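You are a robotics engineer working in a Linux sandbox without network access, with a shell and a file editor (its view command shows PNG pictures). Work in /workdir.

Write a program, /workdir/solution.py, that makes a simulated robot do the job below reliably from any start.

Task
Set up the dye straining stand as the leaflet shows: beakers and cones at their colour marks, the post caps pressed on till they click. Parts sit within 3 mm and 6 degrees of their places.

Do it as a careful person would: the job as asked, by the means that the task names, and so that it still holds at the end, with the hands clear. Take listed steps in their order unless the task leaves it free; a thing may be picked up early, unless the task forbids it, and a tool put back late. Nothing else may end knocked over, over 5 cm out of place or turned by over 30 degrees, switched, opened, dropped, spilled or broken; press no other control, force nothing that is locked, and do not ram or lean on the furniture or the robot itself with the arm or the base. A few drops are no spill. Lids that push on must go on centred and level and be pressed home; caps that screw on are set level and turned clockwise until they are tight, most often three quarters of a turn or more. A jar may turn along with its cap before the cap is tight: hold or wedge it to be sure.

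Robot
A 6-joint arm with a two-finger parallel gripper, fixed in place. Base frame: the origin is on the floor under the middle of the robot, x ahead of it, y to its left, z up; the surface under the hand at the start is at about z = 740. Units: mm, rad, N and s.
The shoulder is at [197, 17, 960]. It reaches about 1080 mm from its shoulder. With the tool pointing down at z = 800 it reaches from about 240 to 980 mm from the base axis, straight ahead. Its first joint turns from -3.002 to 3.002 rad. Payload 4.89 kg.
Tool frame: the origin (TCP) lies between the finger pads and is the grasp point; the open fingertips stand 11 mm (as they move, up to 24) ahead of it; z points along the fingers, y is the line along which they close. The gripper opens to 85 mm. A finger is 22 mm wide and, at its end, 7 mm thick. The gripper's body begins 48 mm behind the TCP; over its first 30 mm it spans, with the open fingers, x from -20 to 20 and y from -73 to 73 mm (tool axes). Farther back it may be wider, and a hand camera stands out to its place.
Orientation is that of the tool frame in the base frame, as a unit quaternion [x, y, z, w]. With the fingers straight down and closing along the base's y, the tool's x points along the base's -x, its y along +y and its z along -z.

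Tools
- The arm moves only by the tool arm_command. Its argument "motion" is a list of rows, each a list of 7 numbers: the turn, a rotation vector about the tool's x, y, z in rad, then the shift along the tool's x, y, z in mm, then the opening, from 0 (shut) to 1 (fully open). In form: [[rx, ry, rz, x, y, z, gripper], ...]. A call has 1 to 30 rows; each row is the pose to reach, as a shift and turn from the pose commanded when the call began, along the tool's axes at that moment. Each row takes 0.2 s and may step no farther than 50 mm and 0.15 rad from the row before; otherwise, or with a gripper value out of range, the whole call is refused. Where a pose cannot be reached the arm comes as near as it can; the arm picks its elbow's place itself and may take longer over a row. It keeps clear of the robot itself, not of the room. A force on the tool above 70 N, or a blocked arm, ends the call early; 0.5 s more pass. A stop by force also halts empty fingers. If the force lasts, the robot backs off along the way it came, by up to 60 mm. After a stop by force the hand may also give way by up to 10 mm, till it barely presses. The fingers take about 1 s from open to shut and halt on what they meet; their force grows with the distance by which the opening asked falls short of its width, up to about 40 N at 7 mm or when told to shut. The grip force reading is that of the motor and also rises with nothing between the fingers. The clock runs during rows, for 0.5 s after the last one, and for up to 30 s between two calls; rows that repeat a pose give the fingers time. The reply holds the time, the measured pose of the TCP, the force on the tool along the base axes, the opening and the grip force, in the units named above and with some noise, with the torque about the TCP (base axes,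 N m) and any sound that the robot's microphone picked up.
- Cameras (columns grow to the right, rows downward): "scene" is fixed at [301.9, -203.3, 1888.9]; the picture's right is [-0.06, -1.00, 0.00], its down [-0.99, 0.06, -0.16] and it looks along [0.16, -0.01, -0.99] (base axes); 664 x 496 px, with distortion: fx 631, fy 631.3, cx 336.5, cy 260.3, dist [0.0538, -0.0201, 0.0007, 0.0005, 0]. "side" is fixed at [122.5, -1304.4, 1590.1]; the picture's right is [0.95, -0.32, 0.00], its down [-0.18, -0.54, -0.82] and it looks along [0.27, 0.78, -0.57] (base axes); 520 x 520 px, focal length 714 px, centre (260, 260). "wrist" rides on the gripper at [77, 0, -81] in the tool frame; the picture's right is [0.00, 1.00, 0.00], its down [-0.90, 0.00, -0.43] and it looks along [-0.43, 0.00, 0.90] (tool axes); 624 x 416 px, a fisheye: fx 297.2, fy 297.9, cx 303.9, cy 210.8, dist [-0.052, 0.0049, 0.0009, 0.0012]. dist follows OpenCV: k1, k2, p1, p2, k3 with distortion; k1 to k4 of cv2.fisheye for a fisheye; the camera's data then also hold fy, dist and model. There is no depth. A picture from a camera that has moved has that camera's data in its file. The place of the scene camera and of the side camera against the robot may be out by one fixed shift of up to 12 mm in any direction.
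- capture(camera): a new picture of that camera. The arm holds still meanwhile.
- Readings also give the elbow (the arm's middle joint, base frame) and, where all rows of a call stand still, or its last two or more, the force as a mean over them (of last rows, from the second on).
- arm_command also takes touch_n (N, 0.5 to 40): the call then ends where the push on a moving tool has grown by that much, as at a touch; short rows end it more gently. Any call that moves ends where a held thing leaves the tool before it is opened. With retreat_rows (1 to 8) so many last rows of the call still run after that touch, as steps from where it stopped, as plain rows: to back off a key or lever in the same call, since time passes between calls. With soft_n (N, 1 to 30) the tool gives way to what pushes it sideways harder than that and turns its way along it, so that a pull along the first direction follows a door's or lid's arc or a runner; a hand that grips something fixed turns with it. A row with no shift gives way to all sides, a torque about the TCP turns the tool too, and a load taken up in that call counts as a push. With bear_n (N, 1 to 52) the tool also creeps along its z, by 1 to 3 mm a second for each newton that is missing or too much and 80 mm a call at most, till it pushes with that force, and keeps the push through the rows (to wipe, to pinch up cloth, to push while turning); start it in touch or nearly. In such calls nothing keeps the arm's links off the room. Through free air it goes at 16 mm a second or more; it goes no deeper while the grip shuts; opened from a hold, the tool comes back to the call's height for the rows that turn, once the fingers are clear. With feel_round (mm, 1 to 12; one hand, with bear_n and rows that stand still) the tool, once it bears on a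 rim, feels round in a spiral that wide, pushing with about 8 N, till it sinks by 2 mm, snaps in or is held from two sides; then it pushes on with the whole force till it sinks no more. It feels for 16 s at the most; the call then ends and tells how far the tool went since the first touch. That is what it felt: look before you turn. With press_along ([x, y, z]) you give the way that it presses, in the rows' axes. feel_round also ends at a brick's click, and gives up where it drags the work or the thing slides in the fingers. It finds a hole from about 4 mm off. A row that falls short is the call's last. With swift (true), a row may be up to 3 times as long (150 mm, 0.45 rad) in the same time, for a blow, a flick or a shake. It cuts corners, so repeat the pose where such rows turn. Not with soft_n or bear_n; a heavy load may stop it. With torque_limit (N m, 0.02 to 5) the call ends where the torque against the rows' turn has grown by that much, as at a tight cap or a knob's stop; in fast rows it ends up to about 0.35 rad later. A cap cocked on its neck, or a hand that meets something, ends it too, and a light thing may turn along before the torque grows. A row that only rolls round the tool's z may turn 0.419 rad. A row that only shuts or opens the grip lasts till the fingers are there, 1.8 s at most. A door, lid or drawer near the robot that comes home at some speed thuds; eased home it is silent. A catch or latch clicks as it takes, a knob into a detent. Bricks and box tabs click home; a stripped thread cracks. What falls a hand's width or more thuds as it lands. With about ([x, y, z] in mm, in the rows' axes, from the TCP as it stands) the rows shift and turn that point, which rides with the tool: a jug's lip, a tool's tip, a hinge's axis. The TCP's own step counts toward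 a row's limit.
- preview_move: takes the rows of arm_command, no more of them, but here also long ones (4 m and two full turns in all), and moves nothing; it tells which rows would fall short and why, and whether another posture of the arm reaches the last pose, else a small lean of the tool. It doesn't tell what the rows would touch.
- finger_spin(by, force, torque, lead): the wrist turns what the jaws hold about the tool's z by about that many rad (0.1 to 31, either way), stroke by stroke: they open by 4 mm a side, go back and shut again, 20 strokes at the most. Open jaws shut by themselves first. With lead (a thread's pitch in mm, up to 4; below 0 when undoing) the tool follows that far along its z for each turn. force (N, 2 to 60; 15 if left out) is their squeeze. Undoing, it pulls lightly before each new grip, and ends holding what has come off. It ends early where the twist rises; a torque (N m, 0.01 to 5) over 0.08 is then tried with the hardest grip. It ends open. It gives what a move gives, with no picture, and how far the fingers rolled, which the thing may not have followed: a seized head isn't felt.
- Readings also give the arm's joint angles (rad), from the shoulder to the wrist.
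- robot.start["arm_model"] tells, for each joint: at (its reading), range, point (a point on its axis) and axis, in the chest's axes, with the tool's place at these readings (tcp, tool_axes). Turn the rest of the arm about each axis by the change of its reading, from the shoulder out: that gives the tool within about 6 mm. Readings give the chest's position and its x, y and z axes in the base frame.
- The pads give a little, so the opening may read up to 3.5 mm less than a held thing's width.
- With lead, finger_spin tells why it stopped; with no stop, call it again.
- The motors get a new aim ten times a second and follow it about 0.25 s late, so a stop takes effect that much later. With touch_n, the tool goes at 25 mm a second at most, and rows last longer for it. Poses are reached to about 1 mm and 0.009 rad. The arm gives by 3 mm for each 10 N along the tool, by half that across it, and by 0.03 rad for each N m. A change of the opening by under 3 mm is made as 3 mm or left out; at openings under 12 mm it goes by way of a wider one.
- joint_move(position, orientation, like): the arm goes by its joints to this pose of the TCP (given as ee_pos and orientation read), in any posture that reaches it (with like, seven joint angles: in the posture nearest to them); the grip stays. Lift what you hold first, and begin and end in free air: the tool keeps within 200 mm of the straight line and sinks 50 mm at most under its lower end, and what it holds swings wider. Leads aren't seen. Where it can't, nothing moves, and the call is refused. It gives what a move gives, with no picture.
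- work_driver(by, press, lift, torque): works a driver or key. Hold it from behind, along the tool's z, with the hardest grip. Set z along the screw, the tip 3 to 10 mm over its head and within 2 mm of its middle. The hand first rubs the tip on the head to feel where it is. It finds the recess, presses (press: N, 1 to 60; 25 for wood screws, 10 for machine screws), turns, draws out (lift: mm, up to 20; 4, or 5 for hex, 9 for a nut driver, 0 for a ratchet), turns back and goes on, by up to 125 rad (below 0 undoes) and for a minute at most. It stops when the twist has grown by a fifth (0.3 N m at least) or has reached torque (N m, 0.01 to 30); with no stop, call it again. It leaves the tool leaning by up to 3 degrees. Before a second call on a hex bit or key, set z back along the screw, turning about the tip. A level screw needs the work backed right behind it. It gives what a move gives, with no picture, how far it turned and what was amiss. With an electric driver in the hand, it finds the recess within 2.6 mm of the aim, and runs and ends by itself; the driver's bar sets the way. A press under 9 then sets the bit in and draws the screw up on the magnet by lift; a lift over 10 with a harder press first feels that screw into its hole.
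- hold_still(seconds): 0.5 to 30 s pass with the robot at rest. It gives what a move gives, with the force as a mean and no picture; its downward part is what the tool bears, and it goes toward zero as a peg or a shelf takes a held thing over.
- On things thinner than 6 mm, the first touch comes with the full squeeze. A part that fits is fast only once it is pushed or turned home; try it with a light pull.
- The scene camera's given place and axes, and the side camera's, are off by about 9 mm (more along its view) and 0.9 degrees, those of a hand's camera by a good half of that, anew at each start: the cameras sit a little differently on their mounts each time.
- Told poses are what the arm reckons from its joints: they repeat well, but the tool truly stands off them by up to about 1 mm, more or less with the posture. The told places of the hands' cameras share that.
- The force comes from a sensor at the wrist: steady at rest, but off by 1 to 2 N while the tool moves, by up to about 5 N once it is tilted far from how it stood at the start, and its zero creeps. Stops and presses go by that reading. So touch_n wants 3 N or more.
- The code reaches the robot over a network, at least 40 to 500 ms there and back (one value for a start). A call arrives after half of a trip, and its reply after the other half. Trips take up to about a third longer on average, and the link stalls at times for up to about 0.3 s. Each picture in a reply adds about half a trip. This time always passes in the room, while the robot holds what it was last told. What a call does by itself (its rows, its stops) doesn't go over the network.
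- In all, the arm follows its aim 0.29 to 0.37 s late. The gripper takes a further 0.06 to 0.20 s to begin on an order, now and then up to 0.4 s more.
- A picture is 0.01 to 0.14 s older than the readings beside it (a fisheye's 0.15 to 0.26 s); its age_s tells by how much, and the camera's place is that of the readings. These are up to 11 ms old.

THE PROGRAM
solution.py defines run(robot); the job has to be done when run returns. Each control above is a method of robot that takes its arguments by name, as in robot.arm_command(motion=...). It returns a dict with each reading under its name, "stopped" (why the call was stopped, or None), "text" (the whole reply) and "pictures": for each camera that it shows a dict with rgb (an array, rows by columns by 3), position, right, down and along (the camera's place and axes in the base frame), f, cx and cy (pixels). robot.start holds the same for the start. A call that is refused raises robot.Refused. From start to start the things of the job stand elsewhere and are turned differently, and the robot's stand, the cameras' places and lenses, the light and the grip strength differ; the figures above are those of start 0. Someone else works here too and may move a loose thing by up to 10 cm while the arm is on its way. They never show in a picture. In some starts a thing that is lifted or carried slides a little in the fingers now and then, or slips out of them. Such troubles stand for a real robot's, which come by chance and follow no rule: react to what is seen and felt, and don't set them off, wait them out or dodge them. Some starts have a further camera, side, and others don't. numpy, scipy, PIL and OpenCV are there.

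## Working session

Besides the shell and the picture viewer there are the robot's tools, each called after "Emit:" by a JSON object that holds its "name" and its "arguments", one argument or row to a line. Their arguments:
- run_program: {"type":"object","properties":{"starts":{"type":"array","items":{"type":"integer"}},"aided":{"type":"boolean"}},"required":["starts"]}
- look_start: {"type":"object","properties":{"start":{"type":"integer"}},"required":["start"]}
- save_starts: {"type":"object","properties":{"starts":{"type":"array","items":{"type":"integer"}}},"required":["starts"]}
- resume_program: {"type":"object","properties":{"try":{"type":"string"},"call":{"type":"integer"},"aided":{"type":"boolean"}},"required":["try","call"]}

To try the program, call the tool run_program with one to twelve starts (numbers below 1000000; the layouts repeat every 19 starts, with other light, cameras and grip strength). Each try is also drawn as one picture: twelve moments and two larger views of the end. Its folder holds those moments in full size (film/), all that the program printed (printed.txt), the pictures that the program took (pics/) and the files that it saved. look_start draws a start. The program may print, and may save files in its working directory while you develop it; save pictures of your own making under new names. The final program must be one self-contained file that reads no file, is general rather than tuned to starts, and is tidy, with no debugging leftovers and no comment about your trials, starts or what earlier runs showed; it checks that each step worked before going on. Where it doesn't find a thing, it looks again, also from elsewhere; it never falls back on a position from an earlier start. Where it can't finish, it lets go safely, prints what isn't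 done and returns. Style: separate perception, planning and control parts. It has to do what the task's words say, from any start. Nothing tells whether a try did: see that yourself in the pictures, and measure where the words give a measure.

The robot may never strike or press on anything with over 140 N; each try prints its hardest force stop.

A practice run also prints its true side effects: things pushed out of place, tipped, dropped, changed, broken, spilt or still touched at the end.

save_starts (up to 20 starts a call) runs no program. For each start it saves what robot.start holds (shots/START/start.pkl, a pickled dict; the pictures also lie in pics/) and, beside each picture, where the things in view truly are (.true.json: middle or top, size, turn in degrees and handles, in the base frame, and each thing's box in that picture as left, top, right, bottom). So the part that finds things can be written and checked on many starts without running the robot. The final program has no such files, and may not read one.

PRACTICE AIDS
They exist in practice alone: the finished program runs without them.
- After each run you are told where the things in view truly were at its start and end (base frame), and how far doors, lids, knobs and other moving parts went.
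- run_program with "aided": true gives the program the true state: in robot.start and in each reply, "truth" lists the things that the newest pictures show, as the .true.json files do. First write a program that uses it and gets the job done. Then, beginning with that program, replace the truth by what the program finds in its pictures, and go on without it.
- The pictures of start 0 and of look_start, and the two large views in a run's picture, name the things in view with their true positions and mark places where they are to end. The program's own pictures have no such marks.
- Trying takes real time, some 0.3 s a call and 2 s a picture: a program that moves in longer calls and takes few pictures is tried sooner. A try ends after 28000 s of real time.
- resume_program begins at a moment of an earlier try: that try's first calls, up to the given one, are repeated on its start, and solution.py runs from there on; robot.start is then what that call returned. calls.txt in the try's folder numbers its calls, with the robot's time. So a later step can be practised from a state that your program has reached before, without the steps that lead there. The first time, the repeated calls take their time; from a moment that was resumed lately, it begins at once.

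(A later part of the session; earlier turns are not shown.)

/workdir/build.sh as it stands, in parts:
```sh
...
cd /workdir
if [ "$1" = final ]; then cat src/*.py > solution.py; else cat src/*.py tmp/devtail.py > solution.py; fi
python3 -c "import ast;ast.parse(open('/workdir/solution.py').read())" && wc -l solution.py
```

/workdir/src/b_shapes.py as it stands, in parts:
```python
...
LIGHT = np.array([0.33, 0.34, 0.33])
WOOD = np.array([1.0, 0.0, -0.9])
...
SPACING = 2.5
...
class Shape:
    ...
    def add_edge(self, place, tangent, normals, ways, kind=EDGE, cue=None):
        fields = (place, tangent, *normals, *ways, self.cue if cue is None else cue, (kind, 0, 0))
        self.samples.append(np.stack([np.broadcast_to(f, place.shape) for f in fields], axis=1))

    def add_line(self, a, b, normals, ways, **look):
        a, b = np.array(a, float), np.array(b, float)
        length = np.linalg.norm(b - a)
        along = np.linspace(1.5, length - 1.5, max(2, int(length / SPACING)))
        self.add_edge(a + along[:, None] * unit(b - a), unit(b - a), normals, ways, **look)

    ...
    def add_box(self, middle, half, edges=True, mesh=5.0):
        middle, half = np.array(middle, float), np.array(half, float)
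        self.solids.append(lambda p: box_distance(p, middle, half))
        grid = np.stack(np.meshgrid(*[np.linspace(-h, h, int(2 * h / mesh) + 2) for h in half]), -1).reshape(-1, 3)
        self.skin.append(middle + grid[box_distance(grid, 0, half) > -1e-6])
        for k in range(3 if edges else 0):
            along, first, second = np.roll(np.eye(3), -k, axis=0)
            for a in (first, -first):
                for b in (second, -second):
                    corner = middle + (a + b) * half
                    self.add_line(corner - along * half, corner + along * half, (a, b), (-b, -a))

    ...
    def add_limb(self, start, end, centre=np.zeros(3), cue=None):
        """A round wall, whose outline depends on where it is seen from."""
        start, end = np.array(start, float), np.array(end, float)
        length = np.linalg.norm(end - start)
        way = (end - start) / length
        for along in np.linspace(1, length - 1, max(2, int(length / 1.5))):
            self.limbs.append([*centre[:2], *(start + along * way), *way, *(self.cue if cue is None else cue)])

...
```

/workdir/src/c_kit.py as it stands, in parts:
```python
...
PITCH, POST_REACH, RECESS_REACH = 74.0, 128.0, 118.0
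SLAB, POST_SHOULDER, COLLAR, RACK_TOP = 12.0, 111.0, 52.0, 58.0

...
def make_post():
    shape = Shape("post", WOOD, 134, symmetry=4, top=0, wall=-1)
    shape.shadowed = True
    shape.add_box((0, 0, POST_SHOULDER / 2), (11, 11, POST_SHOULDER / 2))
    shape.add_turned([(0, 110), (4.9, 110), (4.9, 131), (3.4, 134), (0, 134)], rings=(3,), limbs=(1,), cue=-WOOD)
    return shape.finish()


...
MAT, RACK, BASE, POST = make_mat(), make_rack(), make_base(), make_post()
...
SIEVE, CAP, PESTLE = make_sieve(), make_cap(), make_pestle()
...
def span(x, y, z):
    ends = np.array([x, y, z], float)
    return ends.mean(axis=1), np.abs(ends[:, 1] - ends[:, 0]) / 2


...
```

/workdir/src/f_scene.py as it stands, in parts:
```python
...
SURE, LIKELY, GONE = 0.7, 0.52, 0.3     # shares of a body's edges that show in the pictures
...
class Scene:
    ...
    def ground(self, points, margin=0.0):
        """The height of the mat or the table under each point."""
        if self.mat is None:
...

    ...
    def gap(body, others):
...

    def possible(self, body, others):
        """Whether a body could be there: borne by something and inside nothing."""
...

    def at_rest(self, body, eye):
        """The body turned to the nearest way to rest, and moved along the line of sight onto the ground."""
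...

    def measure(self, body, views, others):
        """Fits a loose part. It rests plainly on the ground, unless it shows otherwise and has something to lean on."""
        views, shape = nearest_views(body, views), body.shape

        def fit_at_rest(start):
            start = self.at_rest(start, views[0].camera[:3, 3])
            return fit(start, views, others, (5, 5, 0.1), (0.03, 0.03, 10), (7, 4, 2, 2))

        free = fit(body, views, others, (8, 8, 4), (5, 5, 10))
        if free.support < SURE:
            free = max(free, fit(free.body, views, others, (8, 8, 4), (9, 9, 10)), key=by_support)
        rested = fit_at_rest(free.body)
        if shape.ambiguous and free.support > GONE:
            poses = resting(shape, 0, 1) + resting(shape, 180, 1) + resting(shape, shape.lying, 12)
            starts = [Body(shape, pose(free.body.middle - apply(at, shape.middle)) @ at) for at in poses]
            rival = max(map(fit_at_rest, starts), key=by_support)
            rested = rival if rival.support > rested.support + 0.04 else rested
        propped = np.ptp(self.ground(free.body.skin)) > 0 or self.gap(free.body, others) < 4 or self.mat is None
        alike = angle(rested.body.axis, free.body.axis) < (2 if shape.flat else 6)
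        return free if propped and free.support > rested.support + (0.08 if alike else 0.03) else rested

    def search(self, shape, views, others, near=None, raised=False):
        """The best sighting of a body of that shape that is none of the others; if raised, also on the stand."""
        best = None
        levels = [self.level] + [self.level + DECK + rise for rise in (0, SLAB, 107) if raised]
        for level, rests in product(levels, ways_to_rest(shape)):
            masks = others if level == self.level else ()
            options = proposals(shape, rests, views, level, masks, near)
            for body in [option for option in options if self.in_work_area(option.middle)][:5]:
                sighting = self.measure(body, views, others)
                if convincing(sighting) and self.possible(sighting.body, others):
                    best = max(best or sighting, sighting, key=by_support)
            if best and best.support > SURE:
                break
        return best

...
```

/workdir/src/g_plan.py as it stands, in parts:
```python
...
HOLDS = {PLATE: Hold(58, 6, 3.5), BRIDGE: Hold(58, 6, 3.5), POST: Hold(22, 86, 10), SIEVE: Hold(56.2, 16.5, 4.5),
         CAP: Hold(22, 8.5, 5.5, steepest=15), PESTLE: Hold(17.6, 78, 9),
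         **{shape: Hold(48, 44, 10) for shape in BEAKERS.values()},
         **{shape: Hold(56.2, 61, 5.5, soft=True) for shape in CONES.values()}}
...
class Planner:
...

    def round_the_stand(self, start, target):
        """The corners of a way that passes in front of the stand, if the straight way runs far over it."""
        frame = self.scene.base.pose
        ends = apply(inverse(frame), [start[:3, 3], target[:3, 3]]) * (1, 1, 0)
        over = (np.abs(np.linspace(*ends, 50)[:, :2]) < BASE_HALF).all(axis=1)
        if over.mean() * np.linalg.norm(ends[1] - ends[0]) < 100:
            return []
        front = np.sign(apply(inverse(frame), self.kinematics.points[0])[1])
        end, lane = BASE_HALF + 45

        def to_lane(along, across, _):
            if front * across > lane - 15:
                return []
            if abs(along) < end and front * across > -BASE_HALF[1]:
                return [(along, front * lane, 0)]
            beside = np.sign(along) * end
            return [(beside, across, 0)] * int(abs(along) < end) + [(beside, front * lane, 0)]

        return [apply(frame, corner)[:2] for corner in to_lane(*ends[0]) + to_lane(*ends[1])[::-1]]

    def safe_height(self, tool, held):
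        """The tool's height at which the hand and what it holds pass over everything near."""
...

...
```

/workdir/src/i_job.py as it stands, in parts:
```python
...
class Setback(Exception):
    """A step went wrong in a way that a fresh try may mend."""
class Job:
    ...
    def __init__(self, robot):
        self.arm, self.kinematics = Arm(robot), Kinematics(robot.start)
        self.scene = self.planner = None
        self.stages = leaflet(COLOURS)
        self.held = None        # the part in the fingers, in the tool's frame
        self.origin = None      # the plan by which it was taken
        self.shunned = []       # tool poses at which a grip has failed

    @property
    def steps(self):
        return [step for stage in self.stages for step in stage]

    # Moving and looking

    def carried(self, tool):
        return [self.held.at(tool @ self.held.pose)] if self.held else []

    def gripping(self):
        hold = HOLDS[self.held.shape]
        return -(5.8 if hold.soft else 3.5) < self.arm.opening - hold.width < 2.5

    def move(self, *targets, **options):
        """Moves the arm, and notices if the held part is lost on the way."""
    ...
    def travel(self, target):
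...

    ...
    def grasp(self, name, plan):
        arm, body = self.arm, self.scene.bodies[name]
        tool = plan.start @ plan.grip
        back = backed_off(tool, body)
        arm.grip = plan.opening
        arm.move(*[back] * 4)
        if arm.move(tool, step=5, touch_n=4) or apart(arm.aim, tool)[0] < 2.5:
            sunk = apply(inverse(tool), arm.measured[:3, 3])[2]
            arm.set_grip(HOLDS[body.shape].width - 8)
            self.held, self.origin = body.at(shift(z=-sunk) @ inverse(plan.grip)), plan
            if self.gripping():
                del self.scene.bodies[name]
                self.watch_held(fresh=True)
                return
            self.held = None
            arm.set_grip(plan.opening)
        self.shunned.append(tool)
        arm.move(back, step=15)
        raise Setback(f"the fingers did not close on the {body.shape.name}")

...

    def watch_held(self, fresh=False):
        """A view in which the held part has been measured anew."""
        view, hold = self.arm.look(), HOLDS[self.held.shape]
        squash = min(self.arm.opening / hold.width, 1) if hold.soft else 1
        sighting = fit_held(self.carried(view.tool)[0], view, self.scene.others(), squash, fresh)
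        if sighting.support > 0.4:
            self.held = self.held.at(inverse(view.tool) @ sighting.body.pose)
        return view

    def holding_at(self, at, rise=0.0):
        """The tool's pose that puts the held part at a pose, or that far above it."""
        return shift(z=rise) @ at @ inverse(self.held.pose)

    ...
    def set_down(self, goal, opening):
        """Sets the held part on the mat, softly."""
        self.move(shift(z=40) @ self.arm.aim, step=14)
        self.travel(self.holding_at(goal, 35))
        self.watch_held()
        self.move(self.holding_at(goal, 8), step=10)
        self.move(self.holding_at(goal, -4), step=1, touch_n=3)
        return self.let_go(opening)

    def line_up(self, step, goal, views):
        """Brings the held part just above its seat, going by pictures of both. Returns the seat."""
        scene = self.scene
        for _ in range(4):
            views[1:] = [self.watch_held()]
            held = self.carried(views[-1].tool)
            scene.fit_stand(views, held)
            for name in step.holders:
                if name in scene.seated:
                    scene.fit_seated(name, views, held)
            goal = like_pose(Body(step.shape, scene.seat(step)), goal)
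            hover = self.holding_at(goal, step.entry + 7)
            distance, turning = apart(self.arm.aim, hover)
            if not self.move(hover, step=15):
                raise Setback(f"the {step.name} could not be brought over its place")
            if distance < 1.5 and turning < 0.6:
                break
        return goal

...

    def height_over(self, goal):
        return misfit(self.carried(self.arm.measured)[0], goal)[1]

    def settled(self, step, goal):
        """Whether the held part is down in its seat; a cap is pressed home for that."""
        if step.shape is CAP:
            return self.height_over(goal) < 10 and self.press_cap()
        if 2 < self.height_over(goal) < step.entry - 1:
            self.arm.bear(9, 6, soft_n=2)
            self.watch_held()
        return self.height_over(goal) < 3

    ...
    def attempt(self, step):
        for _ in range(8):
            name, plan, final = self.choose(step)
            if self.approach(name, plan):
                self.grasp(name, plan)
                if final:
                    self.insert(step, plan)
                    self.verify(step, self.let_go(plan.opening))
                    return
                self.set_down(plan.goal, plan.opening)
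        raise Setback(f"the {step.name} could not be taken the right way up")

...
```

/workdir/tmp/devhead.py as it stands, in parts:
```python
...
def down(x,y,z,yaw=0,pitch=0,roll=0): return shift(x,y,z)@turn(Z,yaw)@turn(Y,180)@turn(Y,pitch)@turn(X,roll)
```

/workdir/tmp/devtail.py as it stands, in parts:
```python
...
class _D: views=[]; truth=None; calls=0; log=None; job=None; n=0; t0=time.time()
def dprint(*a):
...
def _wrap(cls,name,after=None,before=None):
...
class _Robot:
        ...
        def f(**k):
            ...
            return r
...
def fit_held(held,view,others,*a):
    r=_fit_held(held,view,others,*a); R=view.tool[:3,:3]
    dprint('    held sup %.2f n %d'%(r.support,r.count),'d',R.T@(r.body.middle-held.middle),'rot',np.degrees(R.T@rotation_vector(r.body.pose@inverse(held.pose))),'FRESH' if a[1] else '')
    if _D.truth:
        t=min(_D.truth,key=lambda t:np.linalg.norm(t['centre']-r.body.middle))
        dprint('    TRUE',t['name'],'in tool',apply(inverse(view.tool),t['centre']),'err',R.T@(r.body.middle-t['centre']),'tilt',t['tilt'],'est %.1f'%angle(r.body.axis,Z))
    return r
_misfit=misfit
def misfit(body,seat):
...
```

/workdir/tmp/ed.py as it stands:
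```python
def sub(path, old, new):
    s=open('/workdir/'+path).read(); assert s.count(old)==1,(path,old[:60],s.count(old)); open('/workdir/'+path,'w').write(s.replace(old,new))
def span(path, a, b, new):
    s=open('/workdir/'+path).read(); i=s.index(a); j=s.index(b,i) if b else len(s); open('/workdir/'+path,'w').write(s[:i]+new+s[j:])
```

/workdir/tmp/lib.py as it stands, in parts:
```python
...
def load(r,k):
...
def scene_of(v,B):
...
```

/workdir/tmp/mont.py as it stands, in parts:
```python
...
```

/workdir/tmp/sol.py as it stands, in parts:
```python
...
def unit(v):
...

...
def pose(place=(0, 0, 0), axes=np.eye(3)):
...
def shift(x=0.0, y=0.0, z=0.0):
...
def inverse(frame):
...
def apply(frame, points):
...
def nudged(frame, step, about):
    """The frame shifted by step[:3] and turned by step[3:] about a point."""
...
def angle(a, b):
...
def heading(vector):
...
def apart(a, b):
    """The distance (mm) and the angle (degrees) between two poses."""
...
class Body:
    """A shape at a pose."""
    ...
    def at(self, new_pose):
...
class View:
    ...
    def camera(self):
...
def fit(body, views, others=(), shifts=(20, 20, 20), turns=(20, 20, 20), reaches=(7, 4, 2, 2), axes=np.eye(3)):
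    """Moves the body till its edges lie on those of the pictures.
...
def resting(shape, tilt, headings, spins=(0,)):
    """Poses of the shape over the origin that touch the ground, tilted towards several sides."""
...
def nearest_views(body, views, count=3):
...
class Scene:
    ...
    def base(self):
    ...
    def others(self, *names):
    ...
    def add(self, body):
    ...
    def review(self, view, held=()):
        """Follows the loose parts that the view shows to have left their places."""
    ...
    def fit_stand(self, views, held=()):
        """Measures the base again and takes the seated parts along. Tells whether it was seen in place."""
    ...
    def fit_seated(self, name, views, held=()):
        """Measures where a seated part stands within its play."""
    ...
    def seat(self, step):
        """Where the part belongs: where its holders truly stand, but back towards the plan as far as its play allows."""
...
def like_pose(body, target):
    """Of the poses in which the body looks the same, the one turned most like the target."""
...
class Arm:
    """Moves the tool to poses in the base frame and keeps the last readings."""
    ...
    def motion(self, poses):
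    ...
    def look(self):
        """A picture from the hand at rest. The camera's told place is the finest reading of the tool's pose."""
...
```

```bash
cd /workdir && python3 - <<'E'
import sys; sys.path.insert(0,'tmp')
from ed import *
sub('src/c_kit.py',"12.0, 111.0, 52.0","12.0, 111.5, 52.0")
span('src/i_job.py',"    def watch_held(","    def holding_at(",'''    def watch_held(self):
        """A view in which the held part has been measured anew."""
        view, hold = self.arm.look(), HOLDS[self.held.shape]
        squash = min(self.arm.opening / hold.width, 1) if hold.soft else 1
        sighting = fit_held(self.carried(view.tool)[0], view, self.scene.others(), squash, self.held_view)
        if sighting.support > 0.4:
            self.held = self.held.at(inverse(view.tool) @ sighting.body.pose)
        if sighting.support > 0.4 or not self.held_view:
            self.held_view = view
        return view

''')
sub('src/i_job.py',"self.watch_held(fresh=True)","self.watch_held()")
sub('src/i_job.py',"            self.held, self.origin = body.at(shift(z=-sunk) @ inverse(plan.grip)), plan","            self.held, self.held_view, self.origin = body.at(shift(z=-sunk) @ inverse(plan.grip)), None, plan")
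sub('src/i_job.py',"""        self.origin = None ""","""        self.held_view = None   # the last view in which it was measured
        self.origin = None """)
sub('src/i_job.py',"""        self.move(self.holding_at(goal, 8), step=10)
        self.move(self.holding_at(goal, -4), step=1, touch_n=3)
""","""        if self.move(self.holding_at(goal, 30), self.holding_at(goal, 8), step=5, touch_n=5):
            self.move(self.holding_at(goal, -4), step=1, touch_n=3)
""")
span('src/i_job.py',"    def line_up(","    def height_over(",'''    def hover(self, step, goal, rise):
        """Takes the held part to that height over the mouth of its seat: up first, then across, then down."""
        target = self.holding_at(goal, step.entry + rise)
        climb = target[2, 3] - self.arm.aim[2, 3]
        corner = shift(z=climb) @ self.arm.aim if climb > 0 else shift(z=-climb) @ target
        if not self.move(corner, target, step=5, touch_n=6):
            raise Setback(f"the {step.name} could not be brought over its place")

    def line_up(self, step, goal, views):
        """Brings the held part just above its seat, going by pictures of both. Returns the seat."""
        scene = self.scene
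        for _ in range(4):
            views[1:] = [self.watch_held()]
            held = self.carried(views[-1].tool)
            scene.fit_stand(views, held)
            for name in step.holders:
                if name in scene.seated:
                    scene.fit_seated(name, views, held)
            goal = like_pose(Body(step.shape, scene.seat(step)), goal)
            self.hover(step, goal, 7)
            if np.less(apart(self.arm.aim, views[-1].tool), (1.5, 0.6)).all():
                break
        return goal

    def carry(self, step, goal):
        """Takes the held part to the stand and looks at both. A flat part is held aside, or it would hide the stand."""
        self.move(shift(z=60) @ self.arm.aim, step=15)
        target = self.holding_at(goal, step.entry + 45)
        if step.shape.flat:
            target = shift(*(60 * self.planner.front)) @ target
            target[2, 3] = self.planner.safe_height(target, self.held)
        if not self.travel(target):
            raise Setback(f"the {step.name} could not be carried to the stand")
        view = self.watch_held()
        self.scene.review(view, self.carried(view.tool))
        self.scene.fit_stand([view], self.carried(view.tool))
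        return view

    def insert(self, step, goal):
        """Lowers the held part into its seat, and tries a little to each side where it comes to rest too high."""
        views = [self.carry(step, goal)]
        goal = like_pose(Body(step.shape, self.scene.seat(step)), goal)
        if apart(self.arm.aim, self.holding_at(goal, step.entry + 45))[0] > 15:
            self.travel(self.holding_at(goal, step.entry + 45))
        self.hover(step, goal, 7)
        for miss in (0 * X, X, -X, Y, -Y, 2 * X, -2 * X):
            goal = self.line_up(step, goal, views)
            aim = goal @ pose(1.2 * miss)
            if self.move(self.holding_at(aim, step.entry + 3), step=4, touch_n=5):
                self.move(self.holding_at(aim, -3), step=1.5, touch_n=5)
            if self.settled(step, goal):
                return
            self.move(shift(z=step.entry + 7 - self.height_over(goal)) @ self.arm.aim, step=5)
        raise Setback(f"the {step.name} would not go into its place")

''')
sub('src/i_job.py',"self.insert(step, plan)","self.insert(step, plan.goal)")
sub('src/i_job.py','''        if step.shape is CAP:
            return self.height_over(goal) < 10''','''        self.watch_held()
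        if step.shape is CAP:
            return self.height_over(goal) < 10''')
sub('src/g_plan.py','''        front = np.sign(apply(inverse(frame), self.kinematics.points[0])[1])
''','''        front = np.sign(self.front @ frame[:3, 1])
''')
sub('src/g_plan.py','''    def round_the_stand(''','''    @property
    def front(self):
        """The level direction across the stand that points to the robot's side of it."""
        across = unit(self.scene.base.pose[:3, 1] * (1, 1, 0))
        return across * np.sign(across @ (self.kinematics.points[0] - self.scene.base.middle))

    def round_the_stand(''')
sub('tmp/devtail.py',"'FRESH' if a[1] else ''","'' if a[1] else 'FRESH'")
sub('tmp/devtail.py',"_misfit=misfit","""_steadiness=steadiness
def steadiness(*a):
    r=_steadiness(*a)
    if r<.6: dprint('    STEADINESS %.2f'%r)
    return r
_D.drop=None; _D.rng=None; _D.dropped=set()
def _carry(j,step,goal):
    cfg=eval(open('/workdir/drops.txt').read()) if os.path.exists('/workdir/drops.txt') else {}
    _D.rng=_D.rng or np.random.default_rng(int(abs(j.scene.base.pose[:3,3].sum())*1e4)%2**31)
    if step.name not in _D.dropped and _D.rng.random()<cfg.get(step.shape.name.split()[-1],0):
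        far=np.linalg.norm((j.arm.aim-goal)[:2,3])
        _D.drop=4 if _D.rng.random()<.3 else 6+int(_D.rng.random()*(far/36+3))
    _D.dropped.add(step.name)
def _carried(*a): _D.drop=None
_wrap(Job,'carry',_carried,_carry)
_send0=Arm.send
def _dsend(arm,poses,**o):
    if _D.drop is None: return _send0(arm,poses,**o)
    if _D.drop>=len(poses): _D.drop-=len(poses); return _send0(arm,poses,**o)
    k,_D.drop=_D.drop,None; poses=poses[:k+2]; poses=poses+[poses[-1]]*2; m=arm.motion(poses)
    for row in m[k:]: row[6]=(arm.opening+12)/85
    arm.reading=arm.robot.arm_command(motion=m[:30]); arm.aim=arm.measured
    dprint('INDUCED drop at',arm.aim[:3,3],'heard' in arm.reading['text']); return False
Arm.send=_dsend
_misfit=misfit""")
E
cd tmp; cat show.py; python3 show.py 012_start33 31,32,33,34,35,36 1.3
```

```text
from lib import *
r=sys.argv[1]; ks=[int(k) for k in sys.argv[2].split(',')]; z=float(sys.argv[3]) if len(sys.argv)>3 else 1; raw=len(sys.argv)>4
ims=[]
for k in ks:
    v,B,H=load(r,k); bs=list(B.values())+([H] if H else [])
    ims.append(draw(v,[] if raw else bs,bs,z)[:,int(50*z):int(560*z)])
mont(ims,min(len(ims),max(1,int(1600/(510*z)))),'/workdir/tmp/a.png',1,ks)
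```

View /workdir/tmp/a.png

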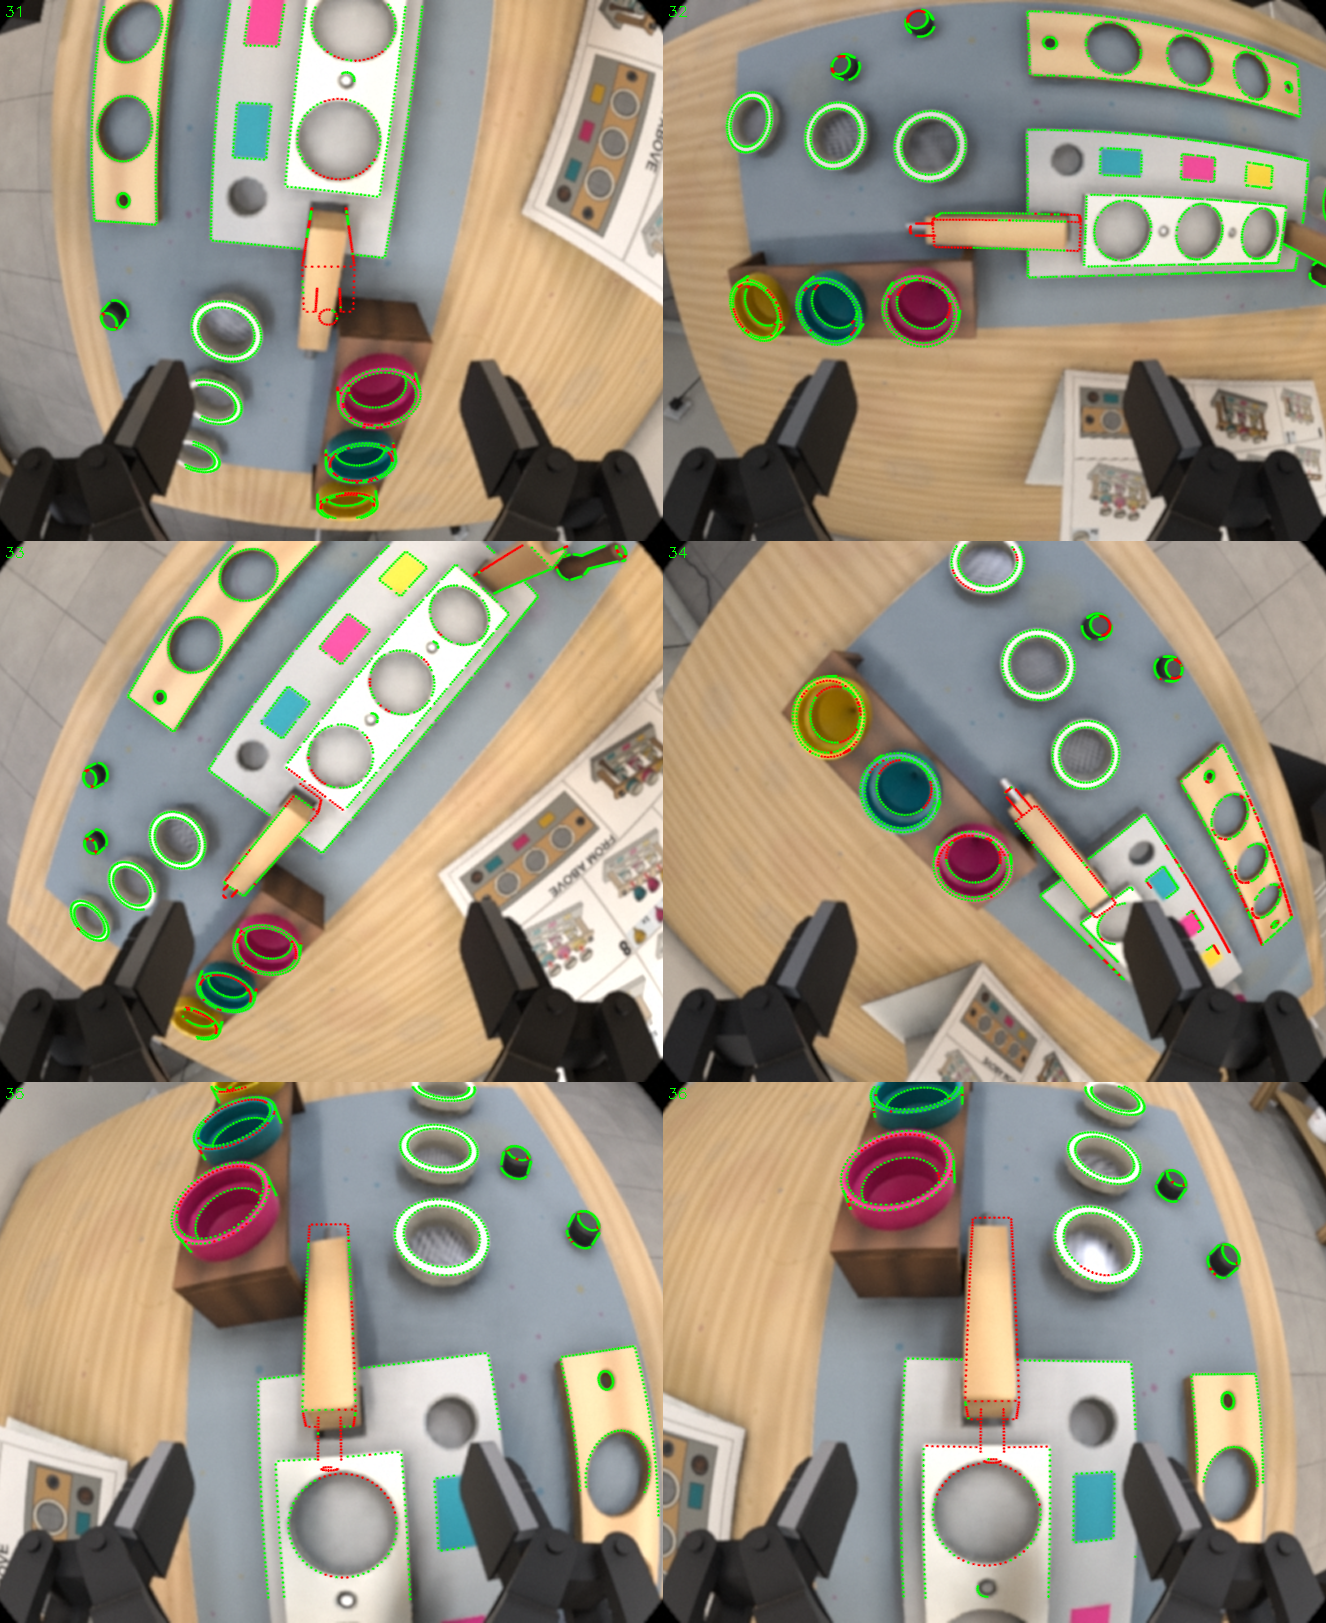

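```bash
cd /workdir && python3 - <<'E'
import sys; sys.path.insert(0,'tmp')
from ed import *
sub('src/b_shapes.py','''    def add_line(self, a, b, normals, ways, **look):''','''    def add_line(self, a, b, normals, ways, least=2, **look):''')
sub('src/b_shapes.py','''max(2, int(length / SPACING)))
        self.add_edge(a +''','''max(least, int(length / SPACING)))
        self.add_edge(a +''')
sub('src/b_shapes.py','''corner + along * half, (a, b), (-b, -a))''','''corner + along * half, (a, b), (-b, -a), least=24)''')
sub('src/c_kit.py','''rings=(3,), limbs=(1,), cue=-WOOD)
''','''rings=(3,), cue=-WOOD)
    shape.add_limb((4.9, POST_SHOULDER), (4.9, 131), cue=LIGHT)
''')
span('src/f_scene.py',"    def measure(","    def search(",'''    def measure(self, body, views, others, thorough=False):
        """Fits a loose part. It rests plainly on the ground, unless it shows otherwise and has something to lean on."""
        views, shape = nearest_views(body, views), body.shape

        def fit_at_rest(start):
            start = self.at_rest(start, views[0].camera[:3, 3])
            return fit(start, views, others, (5, 5, 0.1), (0.03, 0.03, 10), (7, 4, 2, 2))

        free = fit(body, views, others, (8, 8, 4), (5, 5, 10))
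        if free.support < SURE:
            free = max(free, fit(free.body, views, others, (8, 8, 4), (9, 9, 10)), key=by_support)
        if thorough:
            free = self.shake(free, views, others)
        rested = fit_at_rest(free.body)
        if shape.ambiguous and free.support > GONE:
            poses = resting(shape, 0, 1) + resting(shape, 180, 1) + resting(shape, shape.lying, 12)
            starts = [Body(shape, pose(free.body.middle - apply(at, shape.middle)) @ at) for at in poses]
            rival = max(map(fit_at_rest, starts), key=by_support)
            rested = rival if rival.support > rested.support + 0.04 else rested
        propped = np.ptp(self.ground(free.body.skin)) > 0 or self.gap(free.body, others) < 4 or self.mat is None
        alike = angle(rested.body.axis, free.body.axis) < (2 if shape.flat else 6)
        return free if propped and free.support > rested.support + (0.08 if alike else 0.03) else rested

    def shake(self, best, views, others):
        """Fits again from poses all round the best so far, since edges also hold a shifted or reversed shape."""
        def merit(sighting):
            return sighting.support - 0.2 * (not self.possible(sighting.body, others))

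        for _ in range(4):
            body, before = best.body, merit(best)
            along = body.pose[:3, 0] if body.shape.flat else body.axis
            across = unit(np.cross(along, Z + 0.01 * X))
            ways = [(along * distance, 0 * Z) for distance in (-16, -8, 8, 16)]
            ways += [(unit(views[0].camera[:3, 3] - body.middle) * distance, 0 * Z) for distance in (-14, 14)]
            ways += [(0 * Z, axis * swing) for axis in (along, across, np.cross(along, across))
                     for swing in (-0.5, -0.22, 0.22, 0.5)]
            ways += [(along * distance, np.cross(along, across) * np.pi) for distance in (-20, 0, 20)]
            starts = [body.at(nudged(body.pose, np.concatenate(way), body.middle)) for way in ways]
            best = max([best] + [fit(start, views, others, (9, 9, 9), (12, 12, 12)) for start in starts], key=merit)
            if merit(best) < before + 0.01:
                break
        return best

''')
E
cd tmp && cat > t19.py <<'E'
from lib import *
for ks in ([31],[32],[33],[35],[31,32],[32,33],[32,33,34],[35,36]):
    vs=[load('012_start33',k)[0] for k in ks]; v,B,H=load('012_start33',ks[-1]); sc=scene_of(v,B)
    oth=sc.others('loose post 0'); b=B['loose post 0']
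    t=time.time(); f=sc.search(POST,vs,oth,b.middle); t1=time.time()
    for start in (b,f and f.body):
        if start:
            s=sc.measure(start,vs,oth,True)
            print(ks,'search' if start is not b else 'belief',f and '%.2f'%f.support,'-> %.2f'%s.support,s.body.middle-(443,-429,772),'tilt %.0f head %.0f'%(angle(s.body.axis,Z),heading(s.body.axis)),'%.1fs %.1fs'%(t1-t,time.time()-t1))
E
python3 t19.py
```

```text
[31] belief 0.71 -> 0.54 [-1.62 54.51 40.2 ] tilt 172 head 96 1.8s 1.1s
[31] search 0.71 -> 0.86 [ 0.76  0.36 -2.73] tilt 105 head -89 1.8s 2.3s
[32] belief 0.65 -> 0.78 [0.69 1.85 4.82] tilt 110 head -87 1.8s 0.4s
[32] search 0.65 -> 0.62 [-204.22  -83.78   43.61] tilt 31 head 99 1.8s 0.5s
[33] belief 0.54 -> 0.82 [-0.24 -4.38  8.56] tilt 123 head -85 1.6s 1.0s
[33] search 0.54 -> 0.82 [-0.51 -2.54 10.21] tilt 122 head -85 1.6s 2.4s
[35] belief None -> 0.36 [  0.54 -10.01 -12.72] tilt 90 head -88 1.2s 1.1s
[31, 32] belief None -> 0.83 [0.95 1.93 0.14] tilt 106 head -88 3.3s 1.5s
[32, 33] belief None -> 0.32 [  3.23   0.66 -12.57] tilt 90 head -88 3.5s 2.1s
[32, 33, 34] belief 0.71 -> 0.71 [ 0.58  1.43 -0.22] tilt 106 head -88 4.9s 3.0s
[32, 33, 34] search 0.71 -> 0.71 [ 0.59  1.44 -0.2 ] tilt 106 head -88 4.9s 4.1s
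[35, 36] belief None -> 0.78 [ 0.5   0.26 -3.12] tilt 105 head -89 2.7s 2.4s
```

```bash
cd /workdir && ls && wc -l src/*.py && cat build.sh && cat src/a_geometry.py src/b_shapes.py
```

```text
build.sh
dev.txt
pics
runs
shots
solution.py
src
start0
tmp
   96 src/a_geometry.py
  134 src/b_shapes.py
  169 src/c_kit.py
  301 src/d_measure.py
  144 src/e_search.py
  321 src/f_scene.py
  303 src/g_plan.py
   84 src/h_arm.py
  384 src/i_job.py
 1936 total
#!/bin/bash
cd /workdir
if [ "$1" = final ]; then cat src/*.py > solution.py; else cat src/*.py tmp/devtail.py > solution.py; fi
python3 -c "import ast;ast.parse(open('/workdir/solution.py').read())" && wc -l solution.py
"""Assembles the dye straining stand with one arm and its hand camera.

The file has five parts: geometry, the kit's shapes, perception, planning and control.
Lengths are in mm, poses are 4 x 4 matrices in the robot's base frame.
"""
import time
from dataclasses import dataclass
from itertools import permutations, product

import cv2
import numpy as np
from scipy.spatial.transform import Rotation

# ======================================================================================
# Geometry
# ======================================================================================

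X, Y, Z = np.eye(3)


def unit(v):
    return v / np.maximum(np.linalg.norm(v, axis=-1, keepdims=True), 1e-9)


def dot(a, b):
    return np.einsum("...i,...i->...", a, b)


def pose(place=(0, 0, 0), axes=np.eye(3)):
    out = np.eye(4)
    out[:3, :3], out[:3, 3] = axes, place
    return out


def turn(axis, degrees):
    return pose(axes=Rotation.from_rotvec(np.radians(degrees) * unit(np.array(axis, float))).as_matrix())


def shift(x=0.0, y=0.0, z=0.0):
    return pose((x, y, z))


def inverse(frame):
    return np.linalg.inv(frame)


def apply(frame, points):
    return np.asarray(points, float) @ frame[:3, :3].T + frame[:3, 3]


def rotation_vector(frame):
    return Rotation.from_matrix(frame[:3, :3]).as_rotvec()


def nudged(frame, step, about):
    """The frame shifted by step[:3] and turned by step[3:] about a point."""
    axes = cv2.Rodrigues(np.array(step[3:], float))[0]
    return pose(about + step[:3] - axes @ about, axes) @ frame


def angle(a, b):
    return np.degrees(np.arccos(np.clip(unit(a) @ unit(b), -1, 1)))


def heading(vector):
    return np.degrees(np.arctan2(vector[1], vector[0]))


def aligning(a, b):
    """The smallest turn that takes direction a to direction b."""
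    axis = np.cross(a, b)
    if np.linalg.norm(axis) < 1e-9:
        axis = np.cross(a, X if abs(a[0]) < 0.9 else Y)
    return turn(axis, angle(a, b))


def between(a, b, share):
    """The pose that lies that share of the way from a to b."""
    part = Rotation.from_rotvec(share * rotation_vector(inverse(a) @ b)).as_matrix()
    return pose(a[:3, 3] + share * (b[:3, 3] - a[:3, 3]), a[:3, :3] @ part)


def apart(a, b):
    """The distance (mm) and the angle (degrees) between two poses."""
    return np.linalg.norm(a[:3, 3] - b[:3, 3]), np.degrees(np.linalg.norm(rotation_vector(inverse(a) @ b)))


def box_distance(points, middle, half):
    gap = np.abs(points - middle) - half
    return np.linalg.norm(np.maximum(gap, 0), axis=-1) + np.minimum(gap.max(axis=-1), 0)


def circle(count):
    a = (np.arange(count) + 0.5) * 2 * np.pi / count
    return np.stack([np.cos(a), np.sin(a), np.zeros(count)], axis=1)


# ======================================================================================
# The kit's shapes
# ======================================================================================

# A cue weighs red, green and blue so that it is higher on a thing than beside it.
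LIGHT = np.array([0.33, 0.34, 0.33])
WOOD = np.array([1.0, 0.0, -0.9])
CUES = {"yellow": np.array([0.4, 0.5, -0.9]), "pink": np.array([0.6, -0.8, 0.2]),
        "teal": np.array([-0.9, 0.45, 0.45])}
SPACING = 2.5
EDGE, PAINT, RIDGE = 0, 1, 2


class Shape:
    """A rigid thing: the edges that show in a picture, its solid and points on its skin.

    Each edge sample holds its place, its tangent, and for both faces that meet there
    the outward normal and the way into that face.
    """

    def __init__(self, name, cue, height, symmetry=0, top=1, wall=None, contrast=0.2, translucent=False):
        """Symmetry counts the like turns about z (0: round). Top and wall say whether these
        faces are lighter (1) or darker (-1) than the ground; with no wall, only tops give edges."""
        self.name, self.cue, self.height, self.symmetry = name, cue, height, symmetry
        self.top, self.wall, self.contrast, self.translucent = top, wall, contrast, translucent
        self.middle = np.array([0, 0, height / 2])
        self.lying = 90         # its tilt when it lies on its side
        self.ambiguous = False  # whether it looks much the same however it rests
        self.shadowed = False   # whether the hand's shadow may make its top darker than its walls
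        self.hanging = 0.0      # how far above the ground it is kept when upright
        self.samples, self.limbs, self.solids, self.hollows, self.skin = [], [], [], [], []

    def add_edge(self, place, tangent, normals, ways, kind=EDGE, cue=None):
        fields = (place, tangent, *normals, *ways, self.cue if cue is None else cue, (kind, 0, 0))
        self.samples.append(np.stack([np.broadcast_to(f, place.shape) for f in fields], axis=1))

    def add_line(self, a, b, normals, ways, least=2, **look):
        a, b = np.array(a, float), np.array(b, float)
        length = np.linalg.norm(b - a)
        along = np.linspace(1.5, length - 1.5, max(least, int(length / SPACING)))
        self.add_edge(a + along[:, None] * unit(b - a), unit(b - a), normals, ways, **look)

    def add_ring(self, centre, radius, normals, ways, **look):
        """Normals and ways are given as (outward, upward)."""
        out = circle(max(int(min(56, 6 * radius)), int(2 * np.pi * radius / SPACING)))
        normals, ways = ([r * out + z * Z for r, z in pairs] for pairs in (normals, ways))
        self.add_edge(centre + radius * out, np.cross(Z, out), normals, ways, **look)

    def add_box(self, middle, half, edges=True, mesh=5.0):
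        middle, half = np.array(middle, float), np.array(half, float)
        self.solids.append(lambda p: box_distance(p, middle, half))
        grid = np.stack(np.meshgrid(*[np.linspace(-h, h, int(2 * h / mesh) + 2) for h in half]), -1).reshape(-1, 3)
        self.skin.append(middle + grid[box_distance(grid, 0, half) > -1e-6])
        for k in range(3 if edges else 0):
            along, first, second = np.roll(np.eye(3), -k, axis=0)
            for a in (first, -first):
                for b in (second, -second):
                    corner = middle + (a + b) * half
                    self.add_line(corner - along * half, corner + along * half, (a, b), (-b, -a), least=24)

    def add_bore(self, x, y, radius, low, high, chamfer=0.0):
        """A round hole. Only one with a chamfer gives edges."""
        def distance(p):
            return np.maximum(np.hypot(p[..., 0] - x, p[..., 1] - y) - radius - 0.5 * chamfer, low - p[..., 2])
        self.hollows.append(distance)
        if chamfer:
            slope, rise = (-0.58, 0.81), (0.81, 0.58)
            self.add_ring((x, y, high), radius + chamfer, ((0, 1), slope), ((1, 0), -np.array(rise)))
            self.add_ring((x, y, high - chamfer), radius, (slope, (-1, 0)), (rise, (0, -1)))

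    def add_mark(self, x, y, z, half, cue):
        middle, half = np.array([x, y, z], float), np.array([*half, 0.0])
        for out, along in ((X, Y), (-X, Y), (Y, X), (-Y, X)):
            self.add_line(middle + (out - along) * half, middle + (out + along) * half,
                          (Z, Z), (-out, out), kind=PAINT, cue=cue)

    def add_turned(self, profile, rings=(), limbs=(), at=(0, 0), cue=None):
        """A solid of revolution. Its (radius, height) profile runs counter-clockwise."""
        profile, centre = np.array(profile, float), np.array([*at, 0.0])
        sides = np.roll(profile, -1, axis=0) - profile
        ways = unit(sides)
        normals = ways[:, ::-1] * (1, -1)
        for k in rings:
            self.add_ring(centre + profile[k, 1] * Z, profile[k, 0], (normals[k - 1], normals[k]),
                          (-ways[k - 1], ways[k]), cue=cue)
        for k in limbs:
            self.add_limb(profile[k], profile[k] + sides[k], centre, cue)
        for start, side in zip(profile, sides):
            for radius, z in np.linspace(start, start + side, int(np.linalg.norm(side) / 4) + 2)[:-1]:
                if radius > 0:
                    self.skin.append(centre + z * Z + radius * circle(max(8, int(1.5 * radius))))
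        self.solids.append(turned_distance(profile, centre))

    def add_limb(self, start, end, centre=np.zeros(3), cue=None):
        """A round wall, whose outline depends on where it is seen from."""
        start, end = np.array(start, float), np.array(end, float)
        length = np.linalg.norm(end - start)
        way = (end - start) / length
        for along in np.linspace(1, length - 1, max(2, int(length / 1.5))):
            self.limbs.append([*centre[:2], *(start + along * way), *way, *(self.cue if cue is None else cue)])

    def finish(self):
        self.samples = np.concatenate(self.samples or [np.zeros((0, 8, 3))])
        self.limbs = np.array(self.limbs).reshape(-1, 9)
        self.skin = np.concatenate(self.skin)
        self.skin = self.skin[self.distance(self.skin) < 0.5]
        self.radius = np.linalg.norm(self.skin - self.middle, axis=1).max()
        self.flat = self.radius > 3 * self.height
        return self

    def distance(self, points):
        out = np.min([solid(points) for solid in self.solids], axis=0)
        for hollow in self.hollows:
            out = np.maximum(out, -hollow(points))
        return out


def turned_distance(profile, centre, cell=0.2, border=6.0):
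    """The signed distance to a solid of revolution, tabulated over radius and height."""
    low = np.array([0, profile[:, 1].min() - border])
    count = np.ceil((profile.max(axis=0) + border - low) / cell).astype(int)
    inside = np.zeros(count[::-1], np.uint8)
    cv2.fillPoly(inside, [np.round((profile - low) / cell).astype(np.int32)], 1)
    table = cell * (cv2.distanceTransform(1 - inside, cv2.DIST_L2, 5) - cv2.distanceTransform(inside, cv2.DIST_L2, 5))

    def distance(points):
        flat = np.stack([np.hypot(points[..., 0] - centre[0], points[..., 1] - centre[1]), points[..., 2]], -1)
        index = (flat - low) / cell
        held = np.clip(index, 0, count - 1)
        near = table[(held[..., 1] + 0.5).astype(int), (held[..., 0] + 0.5).astype(int)]
        return near + cell * np.linalg.norm(index - held, axis=-1)
    return distance
```

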